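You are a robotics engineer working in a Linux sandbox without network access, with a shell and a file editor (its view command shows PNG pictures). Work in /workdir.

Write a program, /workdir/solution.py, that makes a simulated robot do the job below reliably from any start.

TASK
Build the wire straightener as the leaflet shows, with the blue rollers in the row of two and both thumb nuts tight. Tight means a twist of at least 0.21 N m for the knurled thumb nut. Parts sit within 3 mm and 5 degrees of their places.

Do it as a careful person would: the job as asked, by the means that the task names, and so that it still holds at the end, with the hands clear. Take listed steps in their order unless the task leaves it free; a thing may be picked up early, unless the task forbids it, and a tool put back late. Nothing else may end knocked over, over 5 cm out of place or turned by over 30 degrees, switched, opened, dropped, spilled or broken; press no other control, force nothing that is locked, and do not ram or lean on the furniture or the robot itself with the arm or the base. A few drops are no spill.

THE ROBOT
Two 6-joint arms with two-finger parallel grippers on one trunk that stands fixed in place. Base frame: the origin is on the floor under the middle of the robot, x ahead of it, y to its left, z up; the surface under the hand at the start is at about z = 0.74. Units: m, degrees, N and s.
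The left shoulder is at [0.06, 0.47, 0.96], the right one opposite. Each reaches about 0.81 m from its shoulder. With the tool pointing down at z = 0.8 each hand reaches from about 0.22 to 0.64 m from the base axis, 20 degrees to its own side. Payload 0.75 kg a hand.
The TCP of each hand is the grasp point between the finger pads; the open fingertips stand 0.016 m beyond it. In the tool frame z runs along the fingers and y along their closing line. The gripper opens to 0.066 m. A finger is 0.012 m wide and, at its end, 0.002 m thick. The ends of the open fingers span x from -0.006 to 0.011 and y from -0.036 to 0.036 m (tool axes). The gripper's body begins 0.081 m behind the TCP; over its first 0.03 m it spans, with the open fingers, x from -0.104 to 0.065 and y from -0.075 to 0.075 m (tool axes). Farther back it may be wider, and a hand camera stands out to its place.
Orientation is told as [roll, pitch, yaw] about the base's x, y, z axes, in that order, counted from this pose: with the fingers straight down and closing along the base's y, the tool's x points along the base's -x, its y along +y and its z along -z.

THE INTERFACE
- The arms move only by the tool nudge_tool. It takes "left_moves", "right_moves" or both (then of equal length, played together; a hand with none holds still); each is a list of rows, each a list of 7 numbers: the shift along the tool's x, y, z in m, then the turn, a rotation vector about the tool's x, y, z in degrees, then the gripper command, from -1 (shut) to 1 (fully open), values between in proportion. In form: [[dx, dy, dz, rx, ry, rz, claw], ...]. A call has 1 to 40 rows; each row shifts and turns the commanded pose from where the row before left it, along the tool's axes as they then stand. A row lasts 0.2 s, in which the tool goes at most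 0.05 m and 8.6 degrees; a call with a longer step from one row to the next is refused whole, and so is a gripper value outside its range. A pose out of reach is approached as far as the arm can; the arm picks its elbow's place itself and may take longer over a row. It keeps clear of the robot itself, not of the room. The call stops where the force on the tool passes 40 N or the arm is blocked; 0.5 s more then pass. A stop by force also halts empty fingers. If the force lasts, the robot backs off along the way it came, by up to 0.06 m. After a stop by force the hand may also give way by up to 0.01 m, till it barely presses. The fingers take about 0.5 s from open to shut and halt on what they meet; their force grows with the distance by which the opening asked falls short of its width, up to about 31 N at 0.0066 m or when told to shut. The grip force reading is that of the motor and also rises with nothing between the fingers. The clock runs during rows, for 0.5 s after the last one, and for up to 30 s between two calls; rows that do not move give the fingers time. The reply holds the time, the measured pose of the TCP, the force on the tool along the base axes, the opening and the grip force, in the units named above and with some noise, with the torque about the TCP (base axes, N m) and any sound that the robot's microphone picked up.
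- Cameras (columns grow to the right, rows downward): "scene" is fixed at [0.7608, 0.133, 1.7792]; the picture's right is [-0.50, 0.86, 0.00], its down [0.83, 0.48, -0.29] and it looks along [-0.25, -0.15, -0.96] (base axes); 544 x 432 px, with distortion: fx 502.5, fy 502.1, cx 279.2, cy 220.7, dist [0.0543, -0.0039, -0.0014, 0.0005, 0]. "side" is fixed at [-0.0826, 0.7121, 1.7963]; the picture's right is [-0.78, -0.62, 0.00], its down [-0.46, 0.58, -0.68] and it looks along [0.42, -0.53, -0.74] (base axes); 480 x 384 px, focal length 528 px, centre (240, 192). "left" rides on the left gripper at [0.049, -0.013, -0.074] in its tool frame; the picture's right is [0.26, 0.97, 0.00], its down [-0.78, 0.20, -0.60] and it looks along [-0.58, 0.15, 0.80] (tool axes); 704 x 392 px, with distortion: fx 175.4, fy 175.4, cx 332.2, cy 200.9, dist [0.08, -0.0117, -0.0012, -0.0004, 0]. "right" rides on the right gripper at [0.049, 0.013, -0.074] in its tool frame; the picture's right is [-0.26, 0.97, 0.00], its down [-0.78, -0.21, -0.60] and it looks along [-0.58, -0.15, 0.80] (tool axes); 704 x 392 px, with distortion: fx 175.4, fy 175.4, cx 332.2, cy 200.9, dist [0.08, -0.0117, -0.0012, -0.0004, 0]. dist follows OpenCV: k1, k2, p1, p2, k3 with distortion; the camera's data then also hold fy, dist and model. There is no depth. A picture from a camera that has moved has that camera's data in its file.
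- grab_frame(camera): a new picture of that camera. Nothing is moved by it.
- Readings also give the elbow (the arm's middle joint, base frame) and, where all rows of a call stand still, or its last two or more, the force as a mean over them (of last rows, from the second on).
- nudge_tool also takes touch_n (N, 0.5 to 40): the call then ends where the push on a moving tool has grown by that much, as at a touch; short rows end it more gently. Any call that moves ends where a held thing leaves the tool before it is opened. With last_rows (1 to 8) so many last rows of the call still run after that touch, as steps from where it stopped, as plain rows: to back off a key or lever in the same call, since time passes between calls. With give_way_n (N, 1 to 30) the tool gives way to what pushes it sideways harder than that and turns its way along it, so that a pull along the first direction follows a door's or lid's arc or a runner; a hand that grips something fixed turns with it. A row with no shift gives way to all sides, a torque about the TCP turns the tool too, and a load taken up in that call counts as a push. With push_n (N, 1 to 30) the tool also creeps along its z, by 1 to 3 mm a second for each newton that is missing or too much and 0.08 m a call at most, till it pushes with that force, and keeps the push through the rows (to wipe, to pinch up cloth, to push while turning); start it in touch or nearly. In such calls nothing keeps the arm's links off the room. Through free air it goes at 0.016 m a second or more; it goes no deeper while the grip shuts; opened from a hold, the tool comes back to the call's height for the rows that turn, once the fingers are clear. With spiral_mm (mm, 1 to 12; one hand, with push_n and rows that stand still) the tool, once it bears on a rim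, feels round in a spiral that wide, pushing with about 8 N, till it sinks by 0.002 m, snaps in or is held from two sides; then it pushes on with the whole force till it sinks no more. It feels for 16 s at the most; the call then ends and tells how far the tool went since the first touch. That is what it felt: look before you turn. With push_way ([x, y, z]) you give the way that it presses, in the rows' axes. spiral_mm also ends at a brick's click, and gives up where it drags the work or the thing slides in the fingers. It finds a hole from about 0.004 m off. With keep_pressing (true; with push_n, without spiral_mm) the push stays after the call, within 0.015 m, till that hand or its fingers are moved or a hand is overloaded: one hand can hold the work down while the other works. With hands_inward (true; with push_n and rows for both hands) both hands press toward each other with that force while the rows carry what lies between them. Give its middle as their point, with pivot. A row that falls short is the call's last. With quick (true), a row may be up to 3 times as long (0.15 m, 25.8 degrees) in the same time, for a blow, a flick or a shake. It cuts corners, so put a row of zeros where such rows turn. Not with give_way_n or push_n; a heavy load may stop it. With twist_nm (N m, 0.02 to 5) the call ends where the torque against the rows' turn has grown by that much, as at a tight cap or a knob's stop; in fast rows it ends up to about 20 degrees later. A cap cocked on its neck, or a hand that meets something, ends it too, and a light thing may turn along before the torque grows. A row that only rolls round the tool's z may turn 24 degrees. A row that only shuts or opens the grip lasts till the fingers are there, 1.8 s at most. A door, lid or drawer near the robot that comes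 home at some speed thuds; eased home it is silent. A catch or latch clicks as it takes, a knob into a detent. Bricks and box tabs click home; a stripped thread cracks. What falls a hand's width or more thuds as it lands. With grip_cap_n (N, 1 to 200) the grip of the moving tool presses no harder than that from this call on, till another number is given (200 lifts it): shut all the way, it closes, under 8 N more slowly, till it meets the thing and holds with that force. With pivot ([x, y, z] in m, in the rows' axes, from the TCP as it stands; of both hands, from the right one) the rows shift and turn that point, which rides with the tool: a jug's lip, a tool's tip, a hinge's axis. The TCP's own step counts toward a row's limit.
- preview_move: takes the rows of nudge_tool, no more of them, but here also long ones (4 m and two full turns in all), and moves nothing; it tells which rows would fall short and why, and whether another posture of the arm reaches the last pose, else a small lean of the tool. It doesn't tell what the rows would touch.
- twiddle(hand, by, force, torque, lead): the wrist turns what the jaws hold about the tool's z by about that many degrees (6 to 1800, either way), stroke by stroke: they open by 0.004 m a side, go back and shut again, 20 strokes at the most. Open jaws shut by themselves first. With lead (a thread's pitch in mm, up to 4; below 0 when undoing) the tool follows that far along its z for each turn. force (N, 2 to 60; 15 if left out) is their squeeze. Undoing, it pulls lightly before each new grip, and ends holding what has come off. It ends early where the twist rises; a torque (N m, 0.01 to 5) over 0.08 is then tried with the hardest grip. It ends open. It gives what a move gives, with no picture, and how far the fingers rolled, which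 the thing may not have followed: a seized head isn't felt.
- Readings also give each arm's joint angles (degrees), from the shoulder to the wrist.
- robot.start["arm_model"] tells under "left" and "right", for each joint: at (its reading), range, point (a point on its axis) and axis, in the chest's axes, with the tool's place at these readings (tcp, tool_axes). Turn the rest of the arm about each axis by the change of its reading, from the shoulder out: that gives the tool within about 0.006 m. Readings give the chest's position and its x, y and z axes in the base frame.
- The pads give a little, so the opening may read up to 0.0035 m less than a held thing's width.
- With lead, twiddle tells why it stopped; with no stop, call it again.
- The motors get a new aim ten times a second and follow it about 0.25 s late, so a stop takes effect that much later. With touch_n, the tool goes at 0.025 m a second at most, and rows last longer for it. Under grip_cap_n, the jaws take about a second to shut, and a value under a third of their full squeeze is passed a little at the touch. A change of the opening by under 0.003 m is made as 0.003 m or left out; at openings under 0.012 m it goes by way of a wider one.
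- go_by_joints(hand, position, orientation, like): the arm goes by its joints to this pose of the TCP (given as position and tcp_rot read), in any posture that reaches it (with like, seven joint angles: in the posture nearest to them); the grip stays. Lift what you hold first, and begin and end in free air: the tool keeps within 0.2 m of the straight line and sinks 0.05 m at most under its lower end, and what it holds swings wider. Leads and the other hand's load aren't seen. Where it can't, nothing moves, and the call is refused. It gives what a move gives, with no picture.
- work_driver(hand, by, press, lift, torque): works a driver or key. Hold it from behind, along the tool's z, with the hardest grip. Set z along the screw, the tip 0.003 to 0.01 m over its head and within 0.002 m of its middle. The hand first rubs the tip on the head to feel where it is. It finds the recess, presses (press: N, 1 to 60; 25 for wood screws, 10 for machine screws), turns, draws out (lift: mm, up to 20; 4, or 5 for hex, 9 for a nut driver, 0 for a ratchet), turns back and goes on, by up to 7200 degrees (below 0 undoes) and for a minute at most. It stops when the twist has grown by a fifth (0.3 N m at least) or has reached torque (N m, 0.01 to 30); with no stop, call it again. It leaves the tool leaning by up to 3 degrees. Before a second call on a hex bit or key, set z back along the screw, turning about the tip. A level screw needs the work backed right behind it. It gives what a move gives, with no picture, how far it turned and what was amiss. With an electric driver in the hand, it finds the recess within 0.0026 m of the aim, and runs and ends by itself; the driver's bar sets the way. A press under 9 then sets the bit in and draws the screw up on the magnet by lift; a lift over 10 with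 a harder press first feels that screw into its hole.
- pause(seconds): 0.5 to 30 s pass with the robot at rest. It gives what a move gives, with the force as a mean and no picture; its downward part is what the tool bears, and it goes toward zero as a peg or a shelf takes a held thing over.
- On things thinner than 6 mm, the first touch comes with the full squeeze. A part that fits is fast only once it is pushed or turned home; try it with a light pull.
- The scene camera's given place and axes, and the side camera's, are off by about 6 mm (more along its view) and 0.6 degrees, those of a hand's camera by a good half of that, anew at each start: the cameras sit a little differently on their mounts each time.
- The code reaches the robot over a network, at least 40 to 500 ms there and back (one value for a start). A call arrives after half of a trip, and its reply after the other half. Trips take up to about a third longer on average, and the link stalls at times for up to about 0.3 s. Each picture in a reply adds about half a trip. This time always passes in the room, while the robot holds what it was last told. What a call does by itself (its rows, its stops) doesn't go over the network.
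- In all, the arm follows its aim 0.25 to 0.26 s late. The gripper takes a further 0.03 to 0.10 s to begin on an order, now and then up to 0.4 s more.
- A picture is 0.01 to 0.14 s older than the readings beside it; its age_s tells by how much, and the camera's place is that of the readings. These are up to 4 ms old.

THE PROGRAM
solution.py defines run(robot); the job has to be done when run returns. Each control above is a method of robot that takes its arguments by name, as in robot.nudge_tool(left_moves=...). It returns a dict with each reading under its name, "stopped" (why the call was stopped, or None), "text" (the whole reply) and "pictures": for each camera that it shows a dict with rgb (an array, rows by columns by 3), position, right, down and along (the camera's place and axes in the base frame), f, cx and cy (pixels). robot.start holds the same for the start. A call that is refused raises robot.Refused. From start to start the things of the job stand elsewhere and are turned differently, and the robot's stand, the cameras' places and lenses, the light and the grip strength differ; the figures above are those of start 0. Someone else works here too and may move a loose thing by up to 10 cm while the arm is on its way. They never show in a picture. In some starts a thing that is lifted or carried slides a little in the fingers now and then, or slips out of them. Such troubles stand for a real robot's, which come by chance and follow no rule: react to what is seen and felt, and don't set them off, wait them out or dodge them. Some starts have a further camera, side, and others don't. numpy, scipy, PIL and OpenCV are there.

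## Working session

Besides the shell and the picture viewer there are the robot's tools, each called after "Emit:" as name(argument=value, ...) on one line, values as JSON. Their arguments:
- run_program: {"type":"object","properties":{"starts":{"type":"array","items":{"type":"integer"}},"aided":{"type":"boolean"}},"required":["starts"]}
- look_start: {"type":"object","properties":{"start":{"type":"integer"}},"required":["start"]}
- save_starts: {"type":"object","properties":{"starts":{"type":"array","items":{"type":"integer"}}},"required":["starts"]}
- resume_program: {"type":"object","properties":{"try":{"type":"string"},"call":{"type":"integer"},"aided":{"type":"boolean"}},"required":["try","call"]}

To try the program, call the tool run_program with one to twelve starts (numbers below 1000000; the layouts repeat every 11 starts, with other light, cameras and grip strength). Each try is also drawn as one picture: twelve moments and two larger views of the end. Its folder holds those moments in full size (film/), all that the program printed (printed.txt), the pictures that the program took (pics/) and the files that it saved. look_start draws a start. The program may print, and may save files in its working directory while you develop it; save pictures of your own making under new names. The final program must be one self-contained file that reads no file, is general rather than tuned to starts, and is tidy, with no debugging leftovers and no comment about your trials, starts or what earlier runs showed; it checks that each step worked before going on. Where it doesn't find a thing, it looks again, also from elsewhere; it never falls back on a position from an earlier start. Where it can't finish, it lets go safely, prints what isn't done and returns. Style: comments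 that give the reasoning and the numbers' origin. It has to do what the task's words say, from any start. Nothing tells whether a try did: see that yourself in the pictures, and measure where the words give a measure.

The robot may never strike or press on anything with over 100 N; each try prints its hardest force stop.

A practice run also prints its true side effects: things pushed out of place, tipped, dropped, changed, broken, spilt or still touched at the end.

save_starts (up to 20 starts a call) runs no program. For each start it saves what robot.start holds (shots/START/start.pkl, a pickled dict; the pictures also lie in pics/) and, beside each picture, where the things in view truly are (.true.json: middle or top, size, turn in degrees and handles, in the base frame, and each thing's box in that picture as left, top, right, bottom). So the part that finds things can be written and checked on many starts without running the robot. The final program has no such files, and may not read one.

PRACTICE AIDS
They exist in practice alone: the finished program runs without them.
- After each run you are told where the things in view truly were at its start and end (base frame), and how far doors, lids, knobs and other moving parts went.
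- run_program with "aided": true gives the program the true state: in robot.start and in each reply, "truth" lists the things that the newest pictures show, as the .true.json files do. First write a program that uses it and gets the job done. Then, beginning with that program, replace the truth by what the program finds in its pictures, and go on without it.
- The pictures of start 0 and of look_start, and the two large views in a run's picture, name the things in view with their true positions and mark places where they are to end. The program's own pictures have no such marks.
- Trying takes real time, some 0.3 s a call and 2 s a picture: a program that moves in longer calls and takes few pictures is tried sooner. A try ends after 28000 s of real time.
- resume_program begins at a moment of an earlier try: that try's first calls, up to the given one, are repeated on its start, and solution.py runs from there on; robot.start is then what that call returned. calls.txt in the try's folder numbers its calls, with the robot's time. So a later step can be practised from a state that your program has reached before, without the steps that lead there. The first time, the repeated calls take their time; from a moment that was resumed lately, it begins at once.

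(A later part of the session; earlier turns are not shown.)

```bash
cd /workdir/dev; cat src/g_job.py
```

```text
# ============================================================================ the job

COUNT = {'blue': 2, 'bush': 5, 'nut': 2, 'white': 3, 'axle': 5}     # the easiest to tell apart come first
CRUISE = 0.815                          # the lowest point of hand and load in travel: over the posts and nuts


class Trouble(Exception):
    """A step can't be done."""


class Workplace:
    """The two arms and what is known of the table."""

    def __init__(self, robot):
        self.robot, self.cal = robot, Calibration()
        self.arms = {side: Arm(robot, side, self.cal) for side in SIGN}
        self.fixtures = [PLATFORM]      # things to keep off
        self.loose = []                 # parts on the table and trays
        self.fitted = []                # parts on the base, told in its frame
        self.fetched = dict.fromkeys(NAME, False)       # the kinds that have been in the fingers
        self.false_finds = {kind: [] for kind in COUNT}

    @property
    def base(self):
        return self.cal.mark('base')

    @property
    def posts(self):
        return [Thing('post', p) for p in self.base.world(POSTS)]

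    @property
    def trays(self):
        return [self.cal.mark(side) for side in SIGN]

    @property
    def built(self):
        base = self.base
        return [part.carried(base.p, base.R) for part in self.fitted]

    @property
    def covered(self):
        return any(part.kind == 'plate' for part in self.fitted)

    def things(self, but=None):
        return [thing for thing in self.fixtures + self.trays + [self.base] + self.built + self.loose if thing is not but]

    def hiding(self, p, but=None):
        """The things near p that may hide something there."""
        return [thing for thing in self.things(but) if thing not in self.fixtures[:2] and thing.distance(p) < 0.06]

    # ------------------------------------------------------------------------ travel

    def cruising(self, arm, q):
        """The joint angles q, raised if need be to the cruising height."""
        p, R = self.cal.tool(arm.side, q)
        low = TABLE + clearances([(p, R)], arm.gap, [], arm.held)[0]
        return q if low >= CRUISE else self.cal.joints(arm.side, p + (CRUISE - low) * EZ, R)

    def travel(self, arm, p, R):
        """Straight up, across by the joints, and straight down to the pose."""
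        for other in self.arms.values():
            if other is not arm:
                self.park(other)
        self.go(arm, self.cal.joints(arm.side, p, R))

    def park(self, arm):
        q = joints_for(arm.side, np.array([0.28, -0.47 * SIGN[arm.side], 0.99]), tool_axes(0, 0))
        if abs(arm.q - q).max() > 0.2:
            self.go(arm, q)

    def go(self, arm, goal):
        for _ in range(3):
            arm.play(self.route(arm, goal))
            if abs(arm.q - goal).max() < rad(5):
                return
        raise Miss('the arm did not get there', self.cal.tool(arm.side, goal)[0])

    def route(self, arm, goal):
        def leg(a, b, step):
            poses = [chain(arm.side, a + (b - a) * t)[:2] for t in np.linspace(0, 1, 7)]
            rows = max(max(norm(p1 - p0) / step, norm(turn_of(R0.T @ R1)) / rad(7.5))
                       for (p0, R0), (p1, R1) in zip(poses, poses[1:]))
            return [a + (b - a) * t for t in eased(int(6 * rows) + 1)] if rows > 0.01 else []

        def vertical(a, b):
            (p0, R), (p1, _) = self.cal.tool(arm.side, a), self.cal.tool(arm.side, b)
            count = int(norm(p1 - p0) / 0.02 + 0.9)
            return [self.cal.joints(arm.side, p0 + (p1 - p0) * t, R) for t in eased(count)]

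        start, end = self.cruising(arm, arm.q), self.cruising(arm, goal)
        middle, routes = (start + end) / 2, []
        # The way across bulges outward; where that meets something, draw the arm in and up on the way.
        for drawn_in in rad([0, 8, 16, 28]):
            bend = drawn_in * np.array([0, -1, 0.6, 0, 0.4, 0])
            across = leg(start, middle + bend, 0.042) + leg(middle + bend, end, 0.042) if drawn_in else leg(start, end, 0.042)
            across = [self.cruising(arm, q) for q in across]
            poses = [self.cal.tool(arm.side, q) for q in across[1:-2]]
            room = clearances(poses, arm.gap, self.fixtures, arm.held).min() if poses else 1
            routes.append((room, across))
            if room > 0.012:
                break
        across = max(routes, key=lambda route: route[0])[1]
        return vertical(arm.q, start) + across + vertical(end, goal) or [goal]

    # ------------------------------------------------------------------------ looking

    def viewpoint(self, side, target, distance, way=0, lean=0, roll=0):
        """A free tool pose whose camera has the target ahead along the fingers, nearest to the angles asked."""
        options = []
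        for more_lean, more_way in lattice([0, 8, 16, 24, 32, 40, -10], [0, -20, 20, -45, 45]).reshape(-1, 2):
            R = tool_axes(bearing(side, target) + rad(way + more_way), rad(lean + more_lean), rad(roll))
            p = target - R @ (MOUNT[side][0] + distance * EZ)
            options.append((reach_cost(side, p, R, 0) + (more_lean / 25) ** 2 + (more_way / 50) ** 2, p, R))
        for cost, p, R in sorted(options, key=lambda option: option[0]):
            if cost < np.inf and clearances([(p, R)], 0.066, self.things(), self.arms[side].held).min() > 0.015:
                return p, R
        return None

    def look_at(self, arm, target, distance, *angles):
        for farther in (0, 0.03, 0.07):
            pose = self.viewpoint(arm.side, target, distance + farther, *angles)
            if pose:
                self.travel(arm, *pose)
                return arm.look()
        return None

    def fit_mark(self, view, name, prior):
        mark, held = self.cal.mark(name), self.arms[view.side].held
        others = self.loose + self.built + ([held.carried(*view.tool)] if held else [])
        others = [thing for thing in others if mark.distance(thing.p) < 0.08]
        fit = locate(mark, [view], prior, others)
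        if name == 'base' and self.covered and fit.met < 25:
            # Where the plate hides the base it stands in for it, though it has 1 mm of play on the studs.
            cover = Thing('base', mark.p, mark.R, SHAPES['cover'])
            return locate(cover, [view], prior, [thing for thing in others if thing.kind == 'nut'])
        return fit

    def sight(self, view, name, either_way=False):
        """Fit a landmark in the view and learn from it. Gives it as this view has it, or None."""
        J, prior = self.cal.sighting(view.place(self.cal), name)
        fit = self.fit_mark(view, name, prior)
        if either_way:
            self.cal.half_turn(name)
            turned_round = self.fit_mark(view, name, prior)
            if turned_round.met > fit.met:
                fit = turned_round
            else:
                self.cal.half_turn(name)
        elif name == 'base' and self.fetched['axle'] and (fit.met < 0.7 * fit.shown or surprise(fit.x, prior) > 25):
            # The work on the base may have nudged it.
            wider = prior + spread(0.005, 0, 0, 3)
            nudged = self.fit_mark(view, name, wider)
            if nudged.met > max(0.7 * nudged.shown, fit.met * (0.9 if surprise(fit.x, prior) > 25 else 1.3)):
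                self.cal.loosen(name, 0.005, 3)
                fit, prior = nudged, wider
                self.note('nudged', fit.x[:3] * 1e3, deg(fit.x[5]))
        self.note('sight', name, fit.met, fit.shown, surprise(fit.x, prior), fit.x[:3] * 1e3)
        if fit.met < 25 or fit.met < 0.35 * fit.shown or surprise(fit.x, prior) > 40:
            return None
        seen = self.cal.mark(name).nudged(fit.x).inside(view.p, view.R)
        self.cal.update(J, prior, fit.x, fit.covariance)
        view.place(self.cal)
        return seen.carried(view.p, view.R)

    def note(self, *words):
        pass

    # ------------------------------------------------------------------------ surveying

    def overhead_views(self):
        """Sets of views of the whole table: by each fixed camera with the arms out of its way, then by the hands."""
        for arm in self.arms.values():
            self.park(arm)
        for camera in ('scene', 'side'):
            if camera in self.robot.start['pictures']:
                yield [View(self.robot.grab_frame(camera=camera)['pictures'][camera])]
        yield [view for arm in self.arms.values() for view in self.sweep(arm, 0.26)]

    def overview(self):
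        """Find the large things. Where one is there, its finder scores 0.7 to 0.9."""
        for views in self.overhead_views():
            leaflet = find_leaflet(views)
            trays = [find_tray(views, side, [leaflet]) for side in SIGN]
            base, plate = find_base(views, trays, [leaflet]), find_plate(views, [leaflet])
            self.note('overview', *[thing.score for thing in (leaflet, base, plate, *trays)])
            if all(thing.score > 0.5 for thing in (leaflet, base, plate, *trays)):
                self.fixtures, self.loose = [PLATFORM, leaflet] + find_cloth(views, [leaflet]), [plate]
                for name, mark in zip(self.cal.MARKS, [base] + trays):
                    self.cal.set_mark(name, mark, 0.012, 2)
                return
        raise Trouble('the base, the plate, the trays and the leaflet were not all found')

    def survey(self):
        """Calibrate both hands on the base, and find all the parts from close by."""
        for _ in range(3):
            self.overview()
            rough = self.base
            if len(self.calibrate(self.arms['right'])) > 2:
                break
        else:
            raise Trouble('the hand camera did not find the base')
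        # A fixed camera's error is much the same for all that it showed.
        shift = np.r_[self.base.p - rough.p, 0, 0, 0]
        self.fixtures[1:] = [thing.nudged(shift) for thing in self.fixtures[1:]]
        for side in SIGN:
            self.cal.set_mark(side, self.cal.mark(side).nudged(shift), 0.005, 1.5)
        self.add_plate(self.loose.pop().nudged(shift))
        views = {'right': self.sweep(self.arms['right'])}
        views['left'] = self.calibrate(self.arms['left']) + self.sweep(self.arms['left'])
        self.review(views)

    def review(self, views):
        leaflet = find_leaflet([view.place(self.cal) for side in SIGN for view in views[side]])
        if leaflet.score > 0.6:
            self.fixtures = [PLATFORM, leaflet] + (find_cloth(views['right'], [leaflet]) or self.fixtures[2:])
        for side in SIGN:
            self.recognise(views[side], TOP[..., 1] * SIGN[side] < 0.03, COUNT)

    def find_base_again(self):
        """Find the base from overhead and then from close by; once the red plate is on it, by that."""
        for views in self.overhead_views():
            hiding = self.fixtures[1:2]
            rough = find_plate(views, hiding, DECK + 0.03) if self.covered else find_base(views, self.trays, hiding)
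            self.note('base', rough.score, rough.p * 1e3, deg(azimuth(rough.R[:, 0])))
            if rough.score > 0.3 and self.covered:
                rough = self.measure_plate(rough.raised(DECK + SEATS['plate'][0] - rough.p[2]))
            if rough and rough.score > 0.3:
                self.cal.set_mark('base', rough, *((0.003, 1) if self.covered else (0.012, 2)))
                nearer = self.nearest_arm(rough.p)
                if len(self.calibrate(nearer)) > 2:
                    self.calibrate(next(arm for arm in self.arms.values() if arm is not nearer))
                    return
        raise Trouble('the base was not found')

    def measure_plate(self, rough):
        """The plate as two close views have it, or None if they don't bear it out."""
        views = self.look_from(self.nearest_arm(rough.p), rough.p, 0.18, (0, 20, 0), (30, 35, 40))
        # On its battens it lies level and at a known height; after a fall it may lie anyhow.
        for first in (spread(0.008, 0.001, 0.3, 2), spread(0.012, 0.012, 4, 3), spread(0.015, 0.02, 12, 5)) if views else ():
            plate = rough
            for prior in (first, spread(0.002, 0.002, 1, 1)):
                plate = right_way_round(plate.nudged(locate(plate, views, prior).x), views)
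            plate.score, plate.sure = sum(quality(plate, views)), True
            self.note('plate', plate.p * 1e3, deg(plate.tilt), plate.score)
            if plate.score > 1.5:
                return plate
        return None

    def add_plate(self, rough):
        plate = self.measure_plate(rough)
        self.loose += [plate] if plate else []
        return plate

    def nearest_arm(self, p):
        return self.arms['left' if p[1] > -0.02 else 'right']

    def look_from(self, arm, target, distance, *angles):
        views = [self.look_at(arm, target, distance, *each) for each in angles]
        return [view for view in views if view]

    def calibrate(self, arm):
        """Views of the base from well different angles tell the joints' errors apart."""
        views = []
        for angles in ((0, 15, 0), (25, 25, 60), (-30, 30, 50), (-25, 15, -55), (30, 35, -50)):
            view = self.look_at(arm, self.base.p, 0.2, *angles)
            if view and self.sight(view, 'base', either_way=not views and not self.covered):
                views.append(view)
        return views

    def sweep(self, arm, distance=0.21, shift=0.0):
        """Pictures of the arm's half of the table, each place from three or four sides."""
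        views, s = [], -SIGN[arm.side]
        for k, y in enumerate((0.03, 0.17, 0.31, 0.45)):
            for x in (0.36, 0.5, 0.64)[::1 if k % 2 else -1]:
                target = np.array([x - shift, s * (y - shift) - 0.02, TABLE])
                view = self.look_at(arm, target, distance)
                if view:
                    views.append(view)
                    if self.cal.mark(arm.side).distance(target) < 0.08:
                        self.sight(view, arm.side)
        return views

    def levels(self, kind, p, margin=0.015):
        """The heights on which a part near p may stand; an axle also in a tray's hole."""
        inner = max(min(np.array(thing.shape.boxes[0][:2]) - abs(thing.own(p)[:2])) for thing in self.trays + [self.base])
        # On an axle, a part sits round the pin and so 8.6 mm below the top.
        tops = [part.bounds[1][2] - 0.0086 * (part.kind == 'axle') for part in self.built
                if part.distance(np.r_[p[:2], part.p[2]]) < margin]
        in_hole = kind == 'axle' and inner > 0.005 and self.base.distance(np.r_[p[:2], DECK]) > 0.003
        return [level for level, may in ((TABLE, inner < margin), (DECK, inner > -margin), (max(tops, default=0), tops),
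                                         (DECK - 0.012, in_hole)) if may]

    def misfit(self, part):
        """By how much, beyond 2.5 mm, the part would hover, lean on nothing or be sunk into something."""
        hover = min(abs(part.foot - level) for level in self.levels(part.kind, part.p, 0.003 if part.upright else 0.02))
        caught = max(overlap(part, thing) for thing in self.posts + self.built)
        if part.kind == 'axle' and part.upright:
            return max(max(hover, caught + 0.002) - 0.0025, 0)
        solids = self.trays + [self.base, self.fixtures[1]]
        sunk = max(caught, *[overlap(part, thing) for thing in solids])
        tilt = deg(part.tilt) if part.kind not in SYMMETRIC else 90 - abs(90 - deg(part.tilt))
        if min(abs(tilt - resting) for resting in RESTING[part.kind]) > 12:
            sunk = max(sunk, min(0.008, *[-overlap(part, thing) for thing in solids + self.loose + self.built]))
        # Caught between the fitted parts, it may lodge at any height.
        return max(max(min(hover, -caught), sunk) - 0.0025, 0)

    def recognise(self, views, region, kinds):
        """Add the parts that the views show in that region of TOP to the loose ones."""
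        leaflet = self.fixtures[1]
        ahead = (TOP - leaflet.p) @ unit(leaflet.R[:, 0] * [1, 1, 0])
        region = region & (abs(TOP[..., 1]) < 0.57) & ((ahead < -0.006) | (abs(leaflet.own(TOP)[..., 1]) > 0.215))
        for cloth in self.fixtures[2:]:
            region[cloth.near(TOP + 0.745 * EZ, 0.001)] = False
        for view in views:
            view.place(self.cal).blanks = self.fixtures[1:] + self.posts
        heights = [0.748, 0.757, 0.768] + [0.792] * bool(self.fitted)       # on the table, leaning, on a tray, on the assembly
        for kind in kinds:
            # The base has the colour of axles and white rollers: there, try all places if one is lacking.
            on_base = region & self.base.near(TOP + DECK * EZ, 0.003) & (kind in ('axle', 'white'))
            for seed in seeds(kind, views, region & ~on_base, heights)[:2 * COUNT[kind] + 3]:
                self.consider(kind, seed, views)
            for seed in TOP[::7, ::7][on_base[::7, ::7]] if kind in self.lacking() and self.fetched[kind] else ():
                self.consider(kind, seed, views)
            # No more of a kind can be loose than are left to fit: the weakest finds are the false ones.
            found = sorted((part for part in self.loose if part.kind == kind), key=lambda part: -part.score)
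            spare = found[self.left_to_fit(kind):]
            self.loose = [part for part in self.loose if part not in spare]

    def consider(self, kind, seed, views):
        taken = [part for part in self.loose + self.built if part.score > 1.1 or part.kind in (kind, 'plate')]
        if any(part.distance(seed + z * EZ) < 0.004 for part in taken for z in (0.748, 0.766)):
            return
        others = [thing for thing in self.hiding(seed + DECK * EZ) if thing not in self.loose or thing.score > 1.1]
        levels = self.levels(kind, seed)
        near = best_views(seed + max(DECK, *levels) * EZ, views, others)
        if not near:
            return
        part = identify(kind, seed, near, levels, self.misfit, others)
        part.score -= 0.2 * any(norm(part.p - p) < 0.015 for p in self.false_finds[kind])
        rivals = [other for other in self.loose if other.kind != 'plate' and overlap(part, other) > 0.004]
        twin = any(other.kind == kind and overlap(part, other) > 0.0015 for other in self.built)
        good = part.score > 0.7 and not twin and all(part.score > other.score for other in rivals)
        if self.misfit(part) == 0:
            nearest = min(self.levels(kind, part.p, 0.02), key=lambda level: abs(level - part.foot))
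            part = part.resting_on(nearest).scored(part.score)
        part.sure = part.upright and part.score > 1.1
        self.note('part', kind, good, part.p * 1e3, deg(part.tilt), part.score)
        if good:
            self.loose = [other for other in self.loose if other not in rivals] + [part]

    def left_to_fit(self, kind):
        return COUNT[kind] - sum(part.kind == kind for part in self.fitted)

    def lacking(self):
        return [kind for kind in COUNT if sum(part.kind == kind for part in self.loose) < self.left_to_fit(kind)]

    def seen_again(self, part, views):
        """The part as the views have it, near where it was, with its score."""
        others = self.hiding(part.p, but=part)
        for view in views:
            view.blanks = self.fixtures[1:]
        if part.kind == 'plate':
            prior = spread(0.003, 0.0015, 0.5, 1.5)
        else:
            prior = spread(0.004, 0.0007, 0.3, 0.3) if part.upright else spread(0.004, 0.001, 3, 7)
        seen = part.nudged(locate(part, views, prior, others).x)
        seen.score, seen.sure = credit(seen, views, others), part.sure
        self.note('again', part.kind, seen.p * 1e3, (seen.p - part.p) * 1e3, deg(seen.tilt), *quality(seen, views, others))
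        return seen

    def look_around(self, p, radius):
        """Bring what is known within `radius` of p up to date, from several sides."""
        arm, p = self.nearest_arm(p), np.r_[p[:2], 0.752]
        arm.open_to(0.066)
        if radius < 0.05:
            views = self.look_from(arm, p, 0.14, (-35, 30, -40), (0, 8, 0), (35, 30, 40))
        else:
            spots = [p] + list(p + 0.6 * radius * heading(np.arange(6) * np.pi / 3))
            views = [view for spot in spots for view in self.look_from(arm, np.r_[max(spot[0], 0.26), spot[1:]], 0.18, ())]
        for part in [part for part in self.loose if norm((part.p - p)[:2]) < radius]:
            near = best_views(part.p, views, self.hiding(part.p, but=part))
            if near and self.seen_again(part, near).score < 0.85:
                self.loose.remove(part)
        known = list(self.loose)
        if views:
            self.recognise(views, norm((TOP - p)[..., :2], axis=2) < radius, self.lacking())
        for part in self.loose:
            part.sure |= part not in known and (radius < 0.05 or part.score > 1.2)

    def search(self, kind):
        """Go over the whole table for parts of that kind, from other places each time."""
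        if kind == 'plate':
            for views in self.overhead_views():
                rough = find_plate(views, self.fixtures[1:2])
                if self.base.distance(rough.p) < 0.025:     # then it lies on the studs and pins
                    rough = find_plate(views, self.fixtures[1:2], DECK + 0.04)
                if self.add_plate(rough):
                    return
        for distance, shift in ((0.2, 0.07), (0.17, 0.035), (0.24, 0.1)) if kind != 'plate' else ():
            for side in list(SIGN)[::1 if kind in ('axle', 'bush') else -1]:
                self.arms[side].open_to(0.066)
                self.recognise(self.sweep(self.arms[side], distance, shift), TOP[..., 1] * SIGN[side] < 0.06, self.lacking())
                if any(part.kind == kind for part in self.loose):
                    return
        raise Trouble(f'no further {NAME[kind]} was found')
```

```bash
cd /workdir/dev; cat src/f_room.py; cat src/e_arm.py
```

```text
# ============================================================================ room for the hand

PAD = np.array([0.003, 0, 0.012])       # the middle of the pads' ends, in the tool frame
PLATFORM = Thing('platform', [-0.015, 0, 0.833])
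NEAREST_X = 0.235                       # nearer than this the robot keeps a low hand off its platform


def body_points():
    """The underside and flanks of the gripper's rail, camera and camera mount."""
    blocks = [(-.03, .03, .08, -.081), (.03, .065, .03, -.081), (-.104, -.03, .028, -.081),
              (-.03, .035, .085, -.11), (-.115, .065, .03, -.125), (-.05, .05, .045, -.19)]
    return np.concatenate([lattice(np.linspace(x0, x1, 2 + int((x1 - x0) / 0.014)),
                                   np.linspace(-y, y, 2 + int(y / 0.007)), [z]).reshape(-1, 3) for x0, x1, y, z in blocks])


BODY = body_points()


@lru_cache(None)
def hand_points(gap_mm):
    """Points on the hand, and the margin that each is to keep: none at the tips, 6 mm at the body."""
    points = [BODY]
    for side in (-1, 1):
        corners = finger(gap_mm / 1000, side)
        for a, b, count in zip(corners, corners[1:], (6, 5, 4, 3)):
            rings = a + (b - a) * np.arange(count)[:, None, None] / count
            points += [(rings[:, :2] * (1 - t) + rings[:, 2:] * t).reshape(-1, 3) for t in np.linspace(0, 1, 4)]
    points = np.concatenate(points)
    return points, np.clip((0.01 - points[:, 2]) * 0.066, 0, 0.006)


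def clearances(poses, gap, things, held=None):
    """The hand's least distance from the table and from each thing, over all the tool poses."""
    points, margins = hand_points(round(gap * 1000))
    if held:
        skin = held.world(held.shape.skin[::3])
        points, margins = np.r_[points, skin], np.r_[margins, np.zeros(len(skin))]
    X = np.concatenate([points @ R.T + p for p, R in poses])
    margins = np.tile(margins, len(poses))
    least = [(X[:, 2] - margins).min() - TABLE]
    for thing in things:
        low, high = thing.bounds
        near = ((X > low - 0.02) & (X < high + 0.02)).all(1)
        least.append((thing.distance(X[near]) - margins[near]).min(initial=0.02) if near.any() else 0.02)
    return np.array(least)


def reach_cost(side, p, R, rise=0.07):
    """The cost of the arm's posture at that pose and `rise` above it; inf where it can't be had."""
    if p[0] < NEAREST_X or R[2, 2] > -0.4:
        return np.inf
    q = joints_for(side, p, R)
    room = min(leeway(q), leeway(joints_for(side, p + rise * EZ, R)))
    return np.inf if room < 2 else max(0, 1 - room / 22) ** 2 + 0.1 * q[3] ** 2 + 0.05 * q[5] ** 2


Stance = namedtuple('Stance', 'cost spin p R', defaults=(np.inf, None, None, None))
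ANY_SPIN = rad(np.arange(0, 360, 15))


def stance(side, hold, part, gap, things, spins=None, higher=0.0035):
    """The best tool pose from which `hold` has the part where it is, coming straight down.

    `spins` are the turns about the part's axis that make no difference. Rather than put the fingertips
    into what the part lies on, the hand may stay up to `higher` above that pose.
    """
    options, tips = [], np.concatenate([finger(gap, s)[0] for s in (-1, 1)])
    for spin in spins if spins is not None else [0] if part.kind == 'plate' else ANY_SPIN:
        R = part.R @ rz(spin) @ hold.R.T
        p = part.p - R @ hold.p
        if R[2, 2] < -0.4 and abs(R[2, 1]) < 0.55:
            floor = TABLE if part.kind == 'plate' else max(part.foot, TABLE)
            lift = max(0, floor + 0.001 - (tips @ R[2] + p[2]).min()) if higher else 0
            cost = reach_cost(side, p, R, min(0.07, 0.85 - p[2])) + (lift / 0.004) ** 2 + 6 * R[2, 1] ** 2
            if lift <= higher and cost < np.inf:
                options.append(Stance(cost, spin, p + lift * EZ, R))
    best = Stance()
    things = [thing for thing in things if norm(thing.p - part.p) < thing.shape.radius + 0.25]
    for option in sorted(options):
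        if option.cost > best.cost:
            break
        room = clearances([(option.p + z * EZ, option.R) for z in (0, 0.012, 0.03)], gap, things)
        cost = option.cost + 2 * (np.maximum(1 - room / 0.007, 0) ** 2).sum() if room.min() > 0 else np.inf
        if cost < best.cost:
            best = option._replace(cost=cost)
    return best


# ============================================================================ ways to hold a part

# The diameter where the pads go, how far above the part's middle that is, and its length.
GRIP = {'axle': (0.012, 0.0065, 0.045), 'bush': (0.016, 0.003, 0.02), 'white': (0.036, -0.001, 0.016),
        'blue': (0.036, -0.001, 0.016), 'nut': (0.028, -0.001, 0.015), 'plate': (0.052, 0.0015, None),
        'post': (0.015, 0.012, None)}
# A part let go at up to this tilt falls back on its foot: about half the angle at which it topples.
RIGHTS_ITSELF = {'axle': 2, 'bush': 26, 'white': 40, 'blue': 40, 'nut': 20, 'plate': 2}


def across(kind, slant, along=0.0, spin=0.0, skew=0.0):
    """The part between the pads, its axis `slant` degrees off the fingers; above 0 the camera is low.

    With a `skew` it is not square to the pads, and turns as they close.
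    """
    R = ry(rad(slant)) @ rx(rad(skew)) @ TOOL_DOWN
    height = GRIP[kind][1] + 0.002 * (kind == 'axle' and abs(slant) > 100)      # keep off the collar
    height -= 0.0015 * (kind == 'plate' and skew != 0)                          # the higher finger has to catch it too
    # A nut has to lie near the axis of the wrist that turns it.
    p = PAD * [0.4 if kind == 'nut' else 1, 1, 1] - R[:, 2] * height + R[:, 0] * along
    return Thing(kind, p, R @ rz(spin))


@lru_cache(None)
def holds(kind, skewed):
    """The ways to take a part. The skewed ones let the hand lean out farther, toward a far one."""
    if kind == 'plate':
        return [across(kind, slant, along, spin, skew) for slant in (0, 12, 24, -12) for along in (0, 0.015, -0.015, 0.03, -0.03)
                for spin in (0, np.pi) for skew in ((5, -5, 10, -10) if skewed else (0,))]
    slants = (0, 12, 24, 36, 48, 63, 75, 90, 105, 115, 125, 135, 145, -20, -36, -47, -60, -75, -90, -105, -115, -125, -135, -145)
    if skewed:
        return ([across(kind, slant, skew=skew) for slant in slants if abs(slant) > 40 for skew in (20, -20, 40, -40)]
                + [Thing(kind, PAD, rx(rad(a))) for a in (65, 115, -65, -115)])
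    return [across(kind, slant) for slant in slants] + [Thing(kind, PAD, rx(rad(a))) for a in (90, -90)]


def by_its_ends(hold):
    return abs(hold.R[1, 2]) > 0.7


def width_of(hold):
    return GRIP[hold.kind][2 if by_its_ends(hold) else 0]


def skew_of(hold):
    return abs(90 * by_its_ends(hold) - deg(np.arcsin(min(abs(hold.R[1, 2]), 1))))


def opening_for(hold):
    """5 mm of room on each side, and more for a part that lies askew."""
    return width_of(hold) + 0.01 + 0.0004 * skew_of(hold) * (hold.kind != 'plate')


def slant_of(hold):
    return deg(np.arctan2(-hold.R[0, 2], -hold.R[2, 2]))


def head_up(hold):
    """A roller has no foot: count that face as its top which is turned to the wrist."""
    return hold.flipped() if hold.kind in SYMMETRIC and hold.R[2, 2] > 0 else hold


def tilt_left(hold):
    """By how many degrees the held part stays off upright when the hand leans as far as the table lets it."""
    limits = (-47, 63) if hold.kind == 'axle' else (-36, 52)        # the axle is held higher up
    return 90 if by_its_ends(hold) else slant_of(hold) - np.clip(slant_of(hold), *limits)


def stands_up(hold, slack=0):
    return abs(tilt_left(hold)) <= RIGHTS_ITSELF[hold.kind] + slack


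def detour_cost(hold):
    """The cost of putting the part down, standing or else lying, to take it anew."""
    if stands_up(hold):
        return 6 + 2 * (tilt_left(hold) / RIGHTS_ITSELF[hold.kind]) ** 2
    if abs(slant_of(hold)) > 55 or by_its_ends(hold):
        return 14 + 2 * by_its_ends(hold) + abs(abs(slant_of(hold)) - 90) / 45
    return np.inf


def squeezed(hold):
    """The hold once the pads have centred the part and turned it to fit between them."""
    axis = hold.R[:, 1 if hold.kind == 'plate' else 2]
    fitting = axis * [0, 1, 0] if hold.kind == 'plate' or by_its_ends(hold) else axis * [1, 0, 1]
    return head_up(hold.at(hold.p * [1, 0, 1], turn_onto(axis, unit(fitting)) @ hold.R))


# ============================================================================ towing the base

# Pulled by a post, the base follows like a trailer. Its friction alone would give a wheelbase of
# 0.14 m; the grip on the post stiffens that to about 0.19 m.
WHEELBASE = 0.19


def towed(back, ways):
    """The direction from the pulled post to the other one, at each point of each way."""
    rear, backs = ways[:, 0] + WHEELBASE * back, []
    for point in ways.transpose(1, 0, 2):
        backs.append(unit(rear - point))
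        rear = point + WHEELBASE * backs[-1]
    return np.stack(backs, 1)


def awkwardness(middle, axis):
    """Three measures of a base's place: all 0 where the right hand reaches its posts upright, the
    left one its holes at a slight lean, and it is off the robot's platform; above 1 that is in doubt."""
    def farthest(side, half):
        return np.maximum(*[norm((middle + s * half * axis - SHOULDER[side])[..., :2], axis=-1) for s in (-1, 1)])

    return np.maximum([(farthest('right', 0.094) - 0.54) / 0.038, (farthest('left', 0.056) - 0.62) / 0.08,
                       (0.29 - middle[..., 0] + 0.094 * abs(axis[..., 0])) / 0.035], 0)


# ============================================================================ moving an arm

class Miss(Exception):
    """A step failed in a way that a new look around `where`, and a new try, may mend."""

    def __init__(self, why, where):
        super().__init__(why)
        self.where = where


class Servo:
    """A Kalman filter for how far from their aim an arm's joints come to rest.

    The state: the shift and turn by which the commanded pose is off what the rows add up to, and
    for each joint a constant droop, a droop with the links' weight, and the lag of its friction.
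    """
    STICKING = rad([.22, .62, .38, .05, .05, .1])       # the usual lag, from slow moves to and fro

    def __init__(self, side, q):
        self.side, self.x = side, np.r_[np.zeros(18), -self.STICKING]
        droops = rad([.1, .3, .3, .1, .3, .1, 0, .1, .1, .2, .3, 0])
        self.P = np.diag(np.r_[np.zeros(6), droops, 0.3 * self.STICKING + rad(.03)] ** 2)
        self.restart(q, 2.5)

    def restart(self, q, doubt=1):
        """The commanded pose is unknown, but it keeps the joints at q. Gives the aim that would do so."""
        self.x[:6], self.P[:6], self.P[:, :6], self.origin = 0, 0, 0, chain(self.side, q)[0]
        self.P[:6, :6] = doubt ** 2 * spread(0.002, 0.004, 0.25, 0.25)
        return self.aim_for(q)

    def terms(self, q, ways):
        _, _, points, axes = chain(self.side, q)
        turns = np.c_[np.cross(axes, self.origin - points), axes].T
        return np.c_[np.linalg.pinv(turns, 1e-3), np.eye(6), np.diag(gravity_torques(self.side, q)), np.diag(ways)]

    def aim_for(self, q, ways=np.zeros(6)):
        """The aim that brings the joints to q; `ways` tells for each from which side (-1 to 1)."""
        return q - self.terms(q, ways) @ self.x

    def learn(self, q, ways, error):
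        H = self.terms(q, ways)
        # A joint that was not led may rest anywhere within its friction.
        noise = np.diag((rad(0.05) + 0.15 * self.STICKING + 3 * self.STICKING * (abs(ways) < 1)) ** 2)
        self.P[6:12, 6:12] += np.eye(6) * rad(0.015) ** 2
        if surprise(error, H @ self.P @ H.T + noise) > 60:
            self.P[:6, :6] += spread(0.005, 0.005, 0.7, 0.7)        # the robot has reset its command
        K = self.P @ H.T @ np.linalg.inv(H @ self.P @ H.T + noise)
        self.x += K @ error
        self.P -= K @ H @ self.P


class Arm:
    """One arm, moved along paths of joint angles so that its posture is always the planned one."""

    def __init__(self, robot, side, cal):
        self.robot, self.side, self.cal = robot, side, cal
        self.take(robot.start)
        self.aim = self.q.copy()        # where the rows so far have left the commanded pose
        self.servo = Servo(side, self.q)
        self.claw = 1.0
        self.held = None                # the part in the fingers, told in the tool frame

    def take(self, reply):
        self.q, self.gap = read_joints(reply, self.side), reply[self.side + '_finger_gap']
        self.stopped, self.text = reply.get('stopped') or '', reply.get('text', '')

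    @property
    def pose(self):
        return self.cal.tool(self.side, self.q)

    @property
    def load(self):
        return self.held.carried(*self.pose)

    @property
    def wrist(self):
        """The last joint's angle in degrees, clockwise as seen along the fingers."""
        return deg(SIGN[self.side] * self.q[5])

    def send(self, rows, **options):
        """Play the rows. Tells whether the commanded pose is where they were to leave it."""
        for k in range(0, len(rows), 40):
            self.take(self.robot.nudge_tool(**{self.side + '_moves': rows[k:k + 40]}, **options))
            cut_short = self.stopped or 'out of reach' in self.text
            if cut_short:
                self.aim = self.servo.restart(self.q)
            if self.held and (self.gap < 0.005 or 'left the tool' in self.stopped):
                lost, self.held = self.load, None
                raise Miss(f'the {NAME[lost.kind]} slipped out of the fingers', lost.p)
            if cut_short:
                return False
        return True

    def play(self, path, touching=False):
        """Lead each joint along the path by its friction's lag, and take that lead back at the end."""
        aims = []
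        for k, q in enumerate(path):
            ahead = path[min(k + 2, len(path) - 1)] - (path[k - 3] if k > 2 else self.q)
            ways = np.clip(ahead / rad(0.06), -1, 1)
            aims.append(self.servo.aim_for(q, ways))
        rows, (p0, R0) = [], chain(self.side, self.aim)[:2]
        for self.aim in aims + [aims[-1], self.servo.aim_for(path[-1])]:
            p, R = chain(self.side, self.aim)[:2]
            shift, twist = R0.T @ (p - p0), turn_of(R0.T @ R)
            count = int(max(norm(shift) / 0.049, norm(twist) / rad(8.5))) + 1
            rows += [np.r_[shift @ turn(twist * k / count) / count, deg(twist) / count, self.claw].tolist()
                     for k in range(count)]
            p0, R0 = p, R
        done = self.send(rows)
        if done and not touching:
            self.servo.learn(path[-1], ways, self.q - path[-1])
        return done

    def roll(self, angle, step, **options):
        """Turn the last joint alone by `angle` degrees, clockwise as seen along the fingers.

        Tells whether the `twist_nm` among the options stopped it.
        """
        count = int(abs(angle) / step) + 1
        self.aim = self.aim + np.r_[np.zeros(5), SIGN[self.side] * rad(angle)]
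        self.send([[0] * 5 + [float(angle / count), self.claw]] * count, **options)
        return 'torque grew' in self.stopped

    def path_to(self, p, R, step, start=None):
        p0, R0 = start or self.pose
        twist = turn_of(R @ R0.T)
        count = int(max(norm(p - p0) / step, norm(twist) / rad(6))) + 1
        return [self.cal.joints(self.side, p0 + (p - p0) * t, turn(twist * t) @ R0) for t in eased(count)]

    def line(self, p, R, step=0.02, touching=False):
        return self.play(self.path_to(p, R, step), touching)

    def settle(self, p, R, within, tries=3):
        """Friction scatters each move by about 0.6 mm: repeat it until the pads are near enough."""
        too_high = 0
        for _ in range(tries):
            now_p, now_R = self.pose
            off = now_p + now_R @ PAD - p - R @ PAD
            too_high += off[2] > 0.003
            if norm(off * [1, 1, 0.6]) < within or too_high == 2:       # then the hand stands on something
                break
            self.line(p, R, 0.004)

    def open_to(self, gap):
        """Set the opening that the next rows ask for."""
        self.claw = float(np.clip(gap / 0.033 - 1, -1, 1))

    def grip(self, gap, **options):
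        self.open_to(gap)
        self.send([[0] * 6 + [self.claw]], **options)

    def unload(self):
        """Take the strain out of the soft joints, so that the hand doesn't jump as it lets go."""
        self.play([self.q.copy()], touching=True)

    def let_go(self, gap=None):
        gap, self.held = gap or self.gap + 0.008, None
        self.unload()
        self.grip(gap)

    def look(self):
        picture = self.robot.grab_frame(camera=self.side)['pictures'][self.side]
        return View(picture, self.side, self.gap).place(self.cal)


def eased(count):
    """Fractions of a way in about `count` rows, the last of them short."""
    return np.r_[np.arange(1, count) / count, 1 - 0.3 / count, 1] if count > 2 else np.arange(1, count + 1) / count
```

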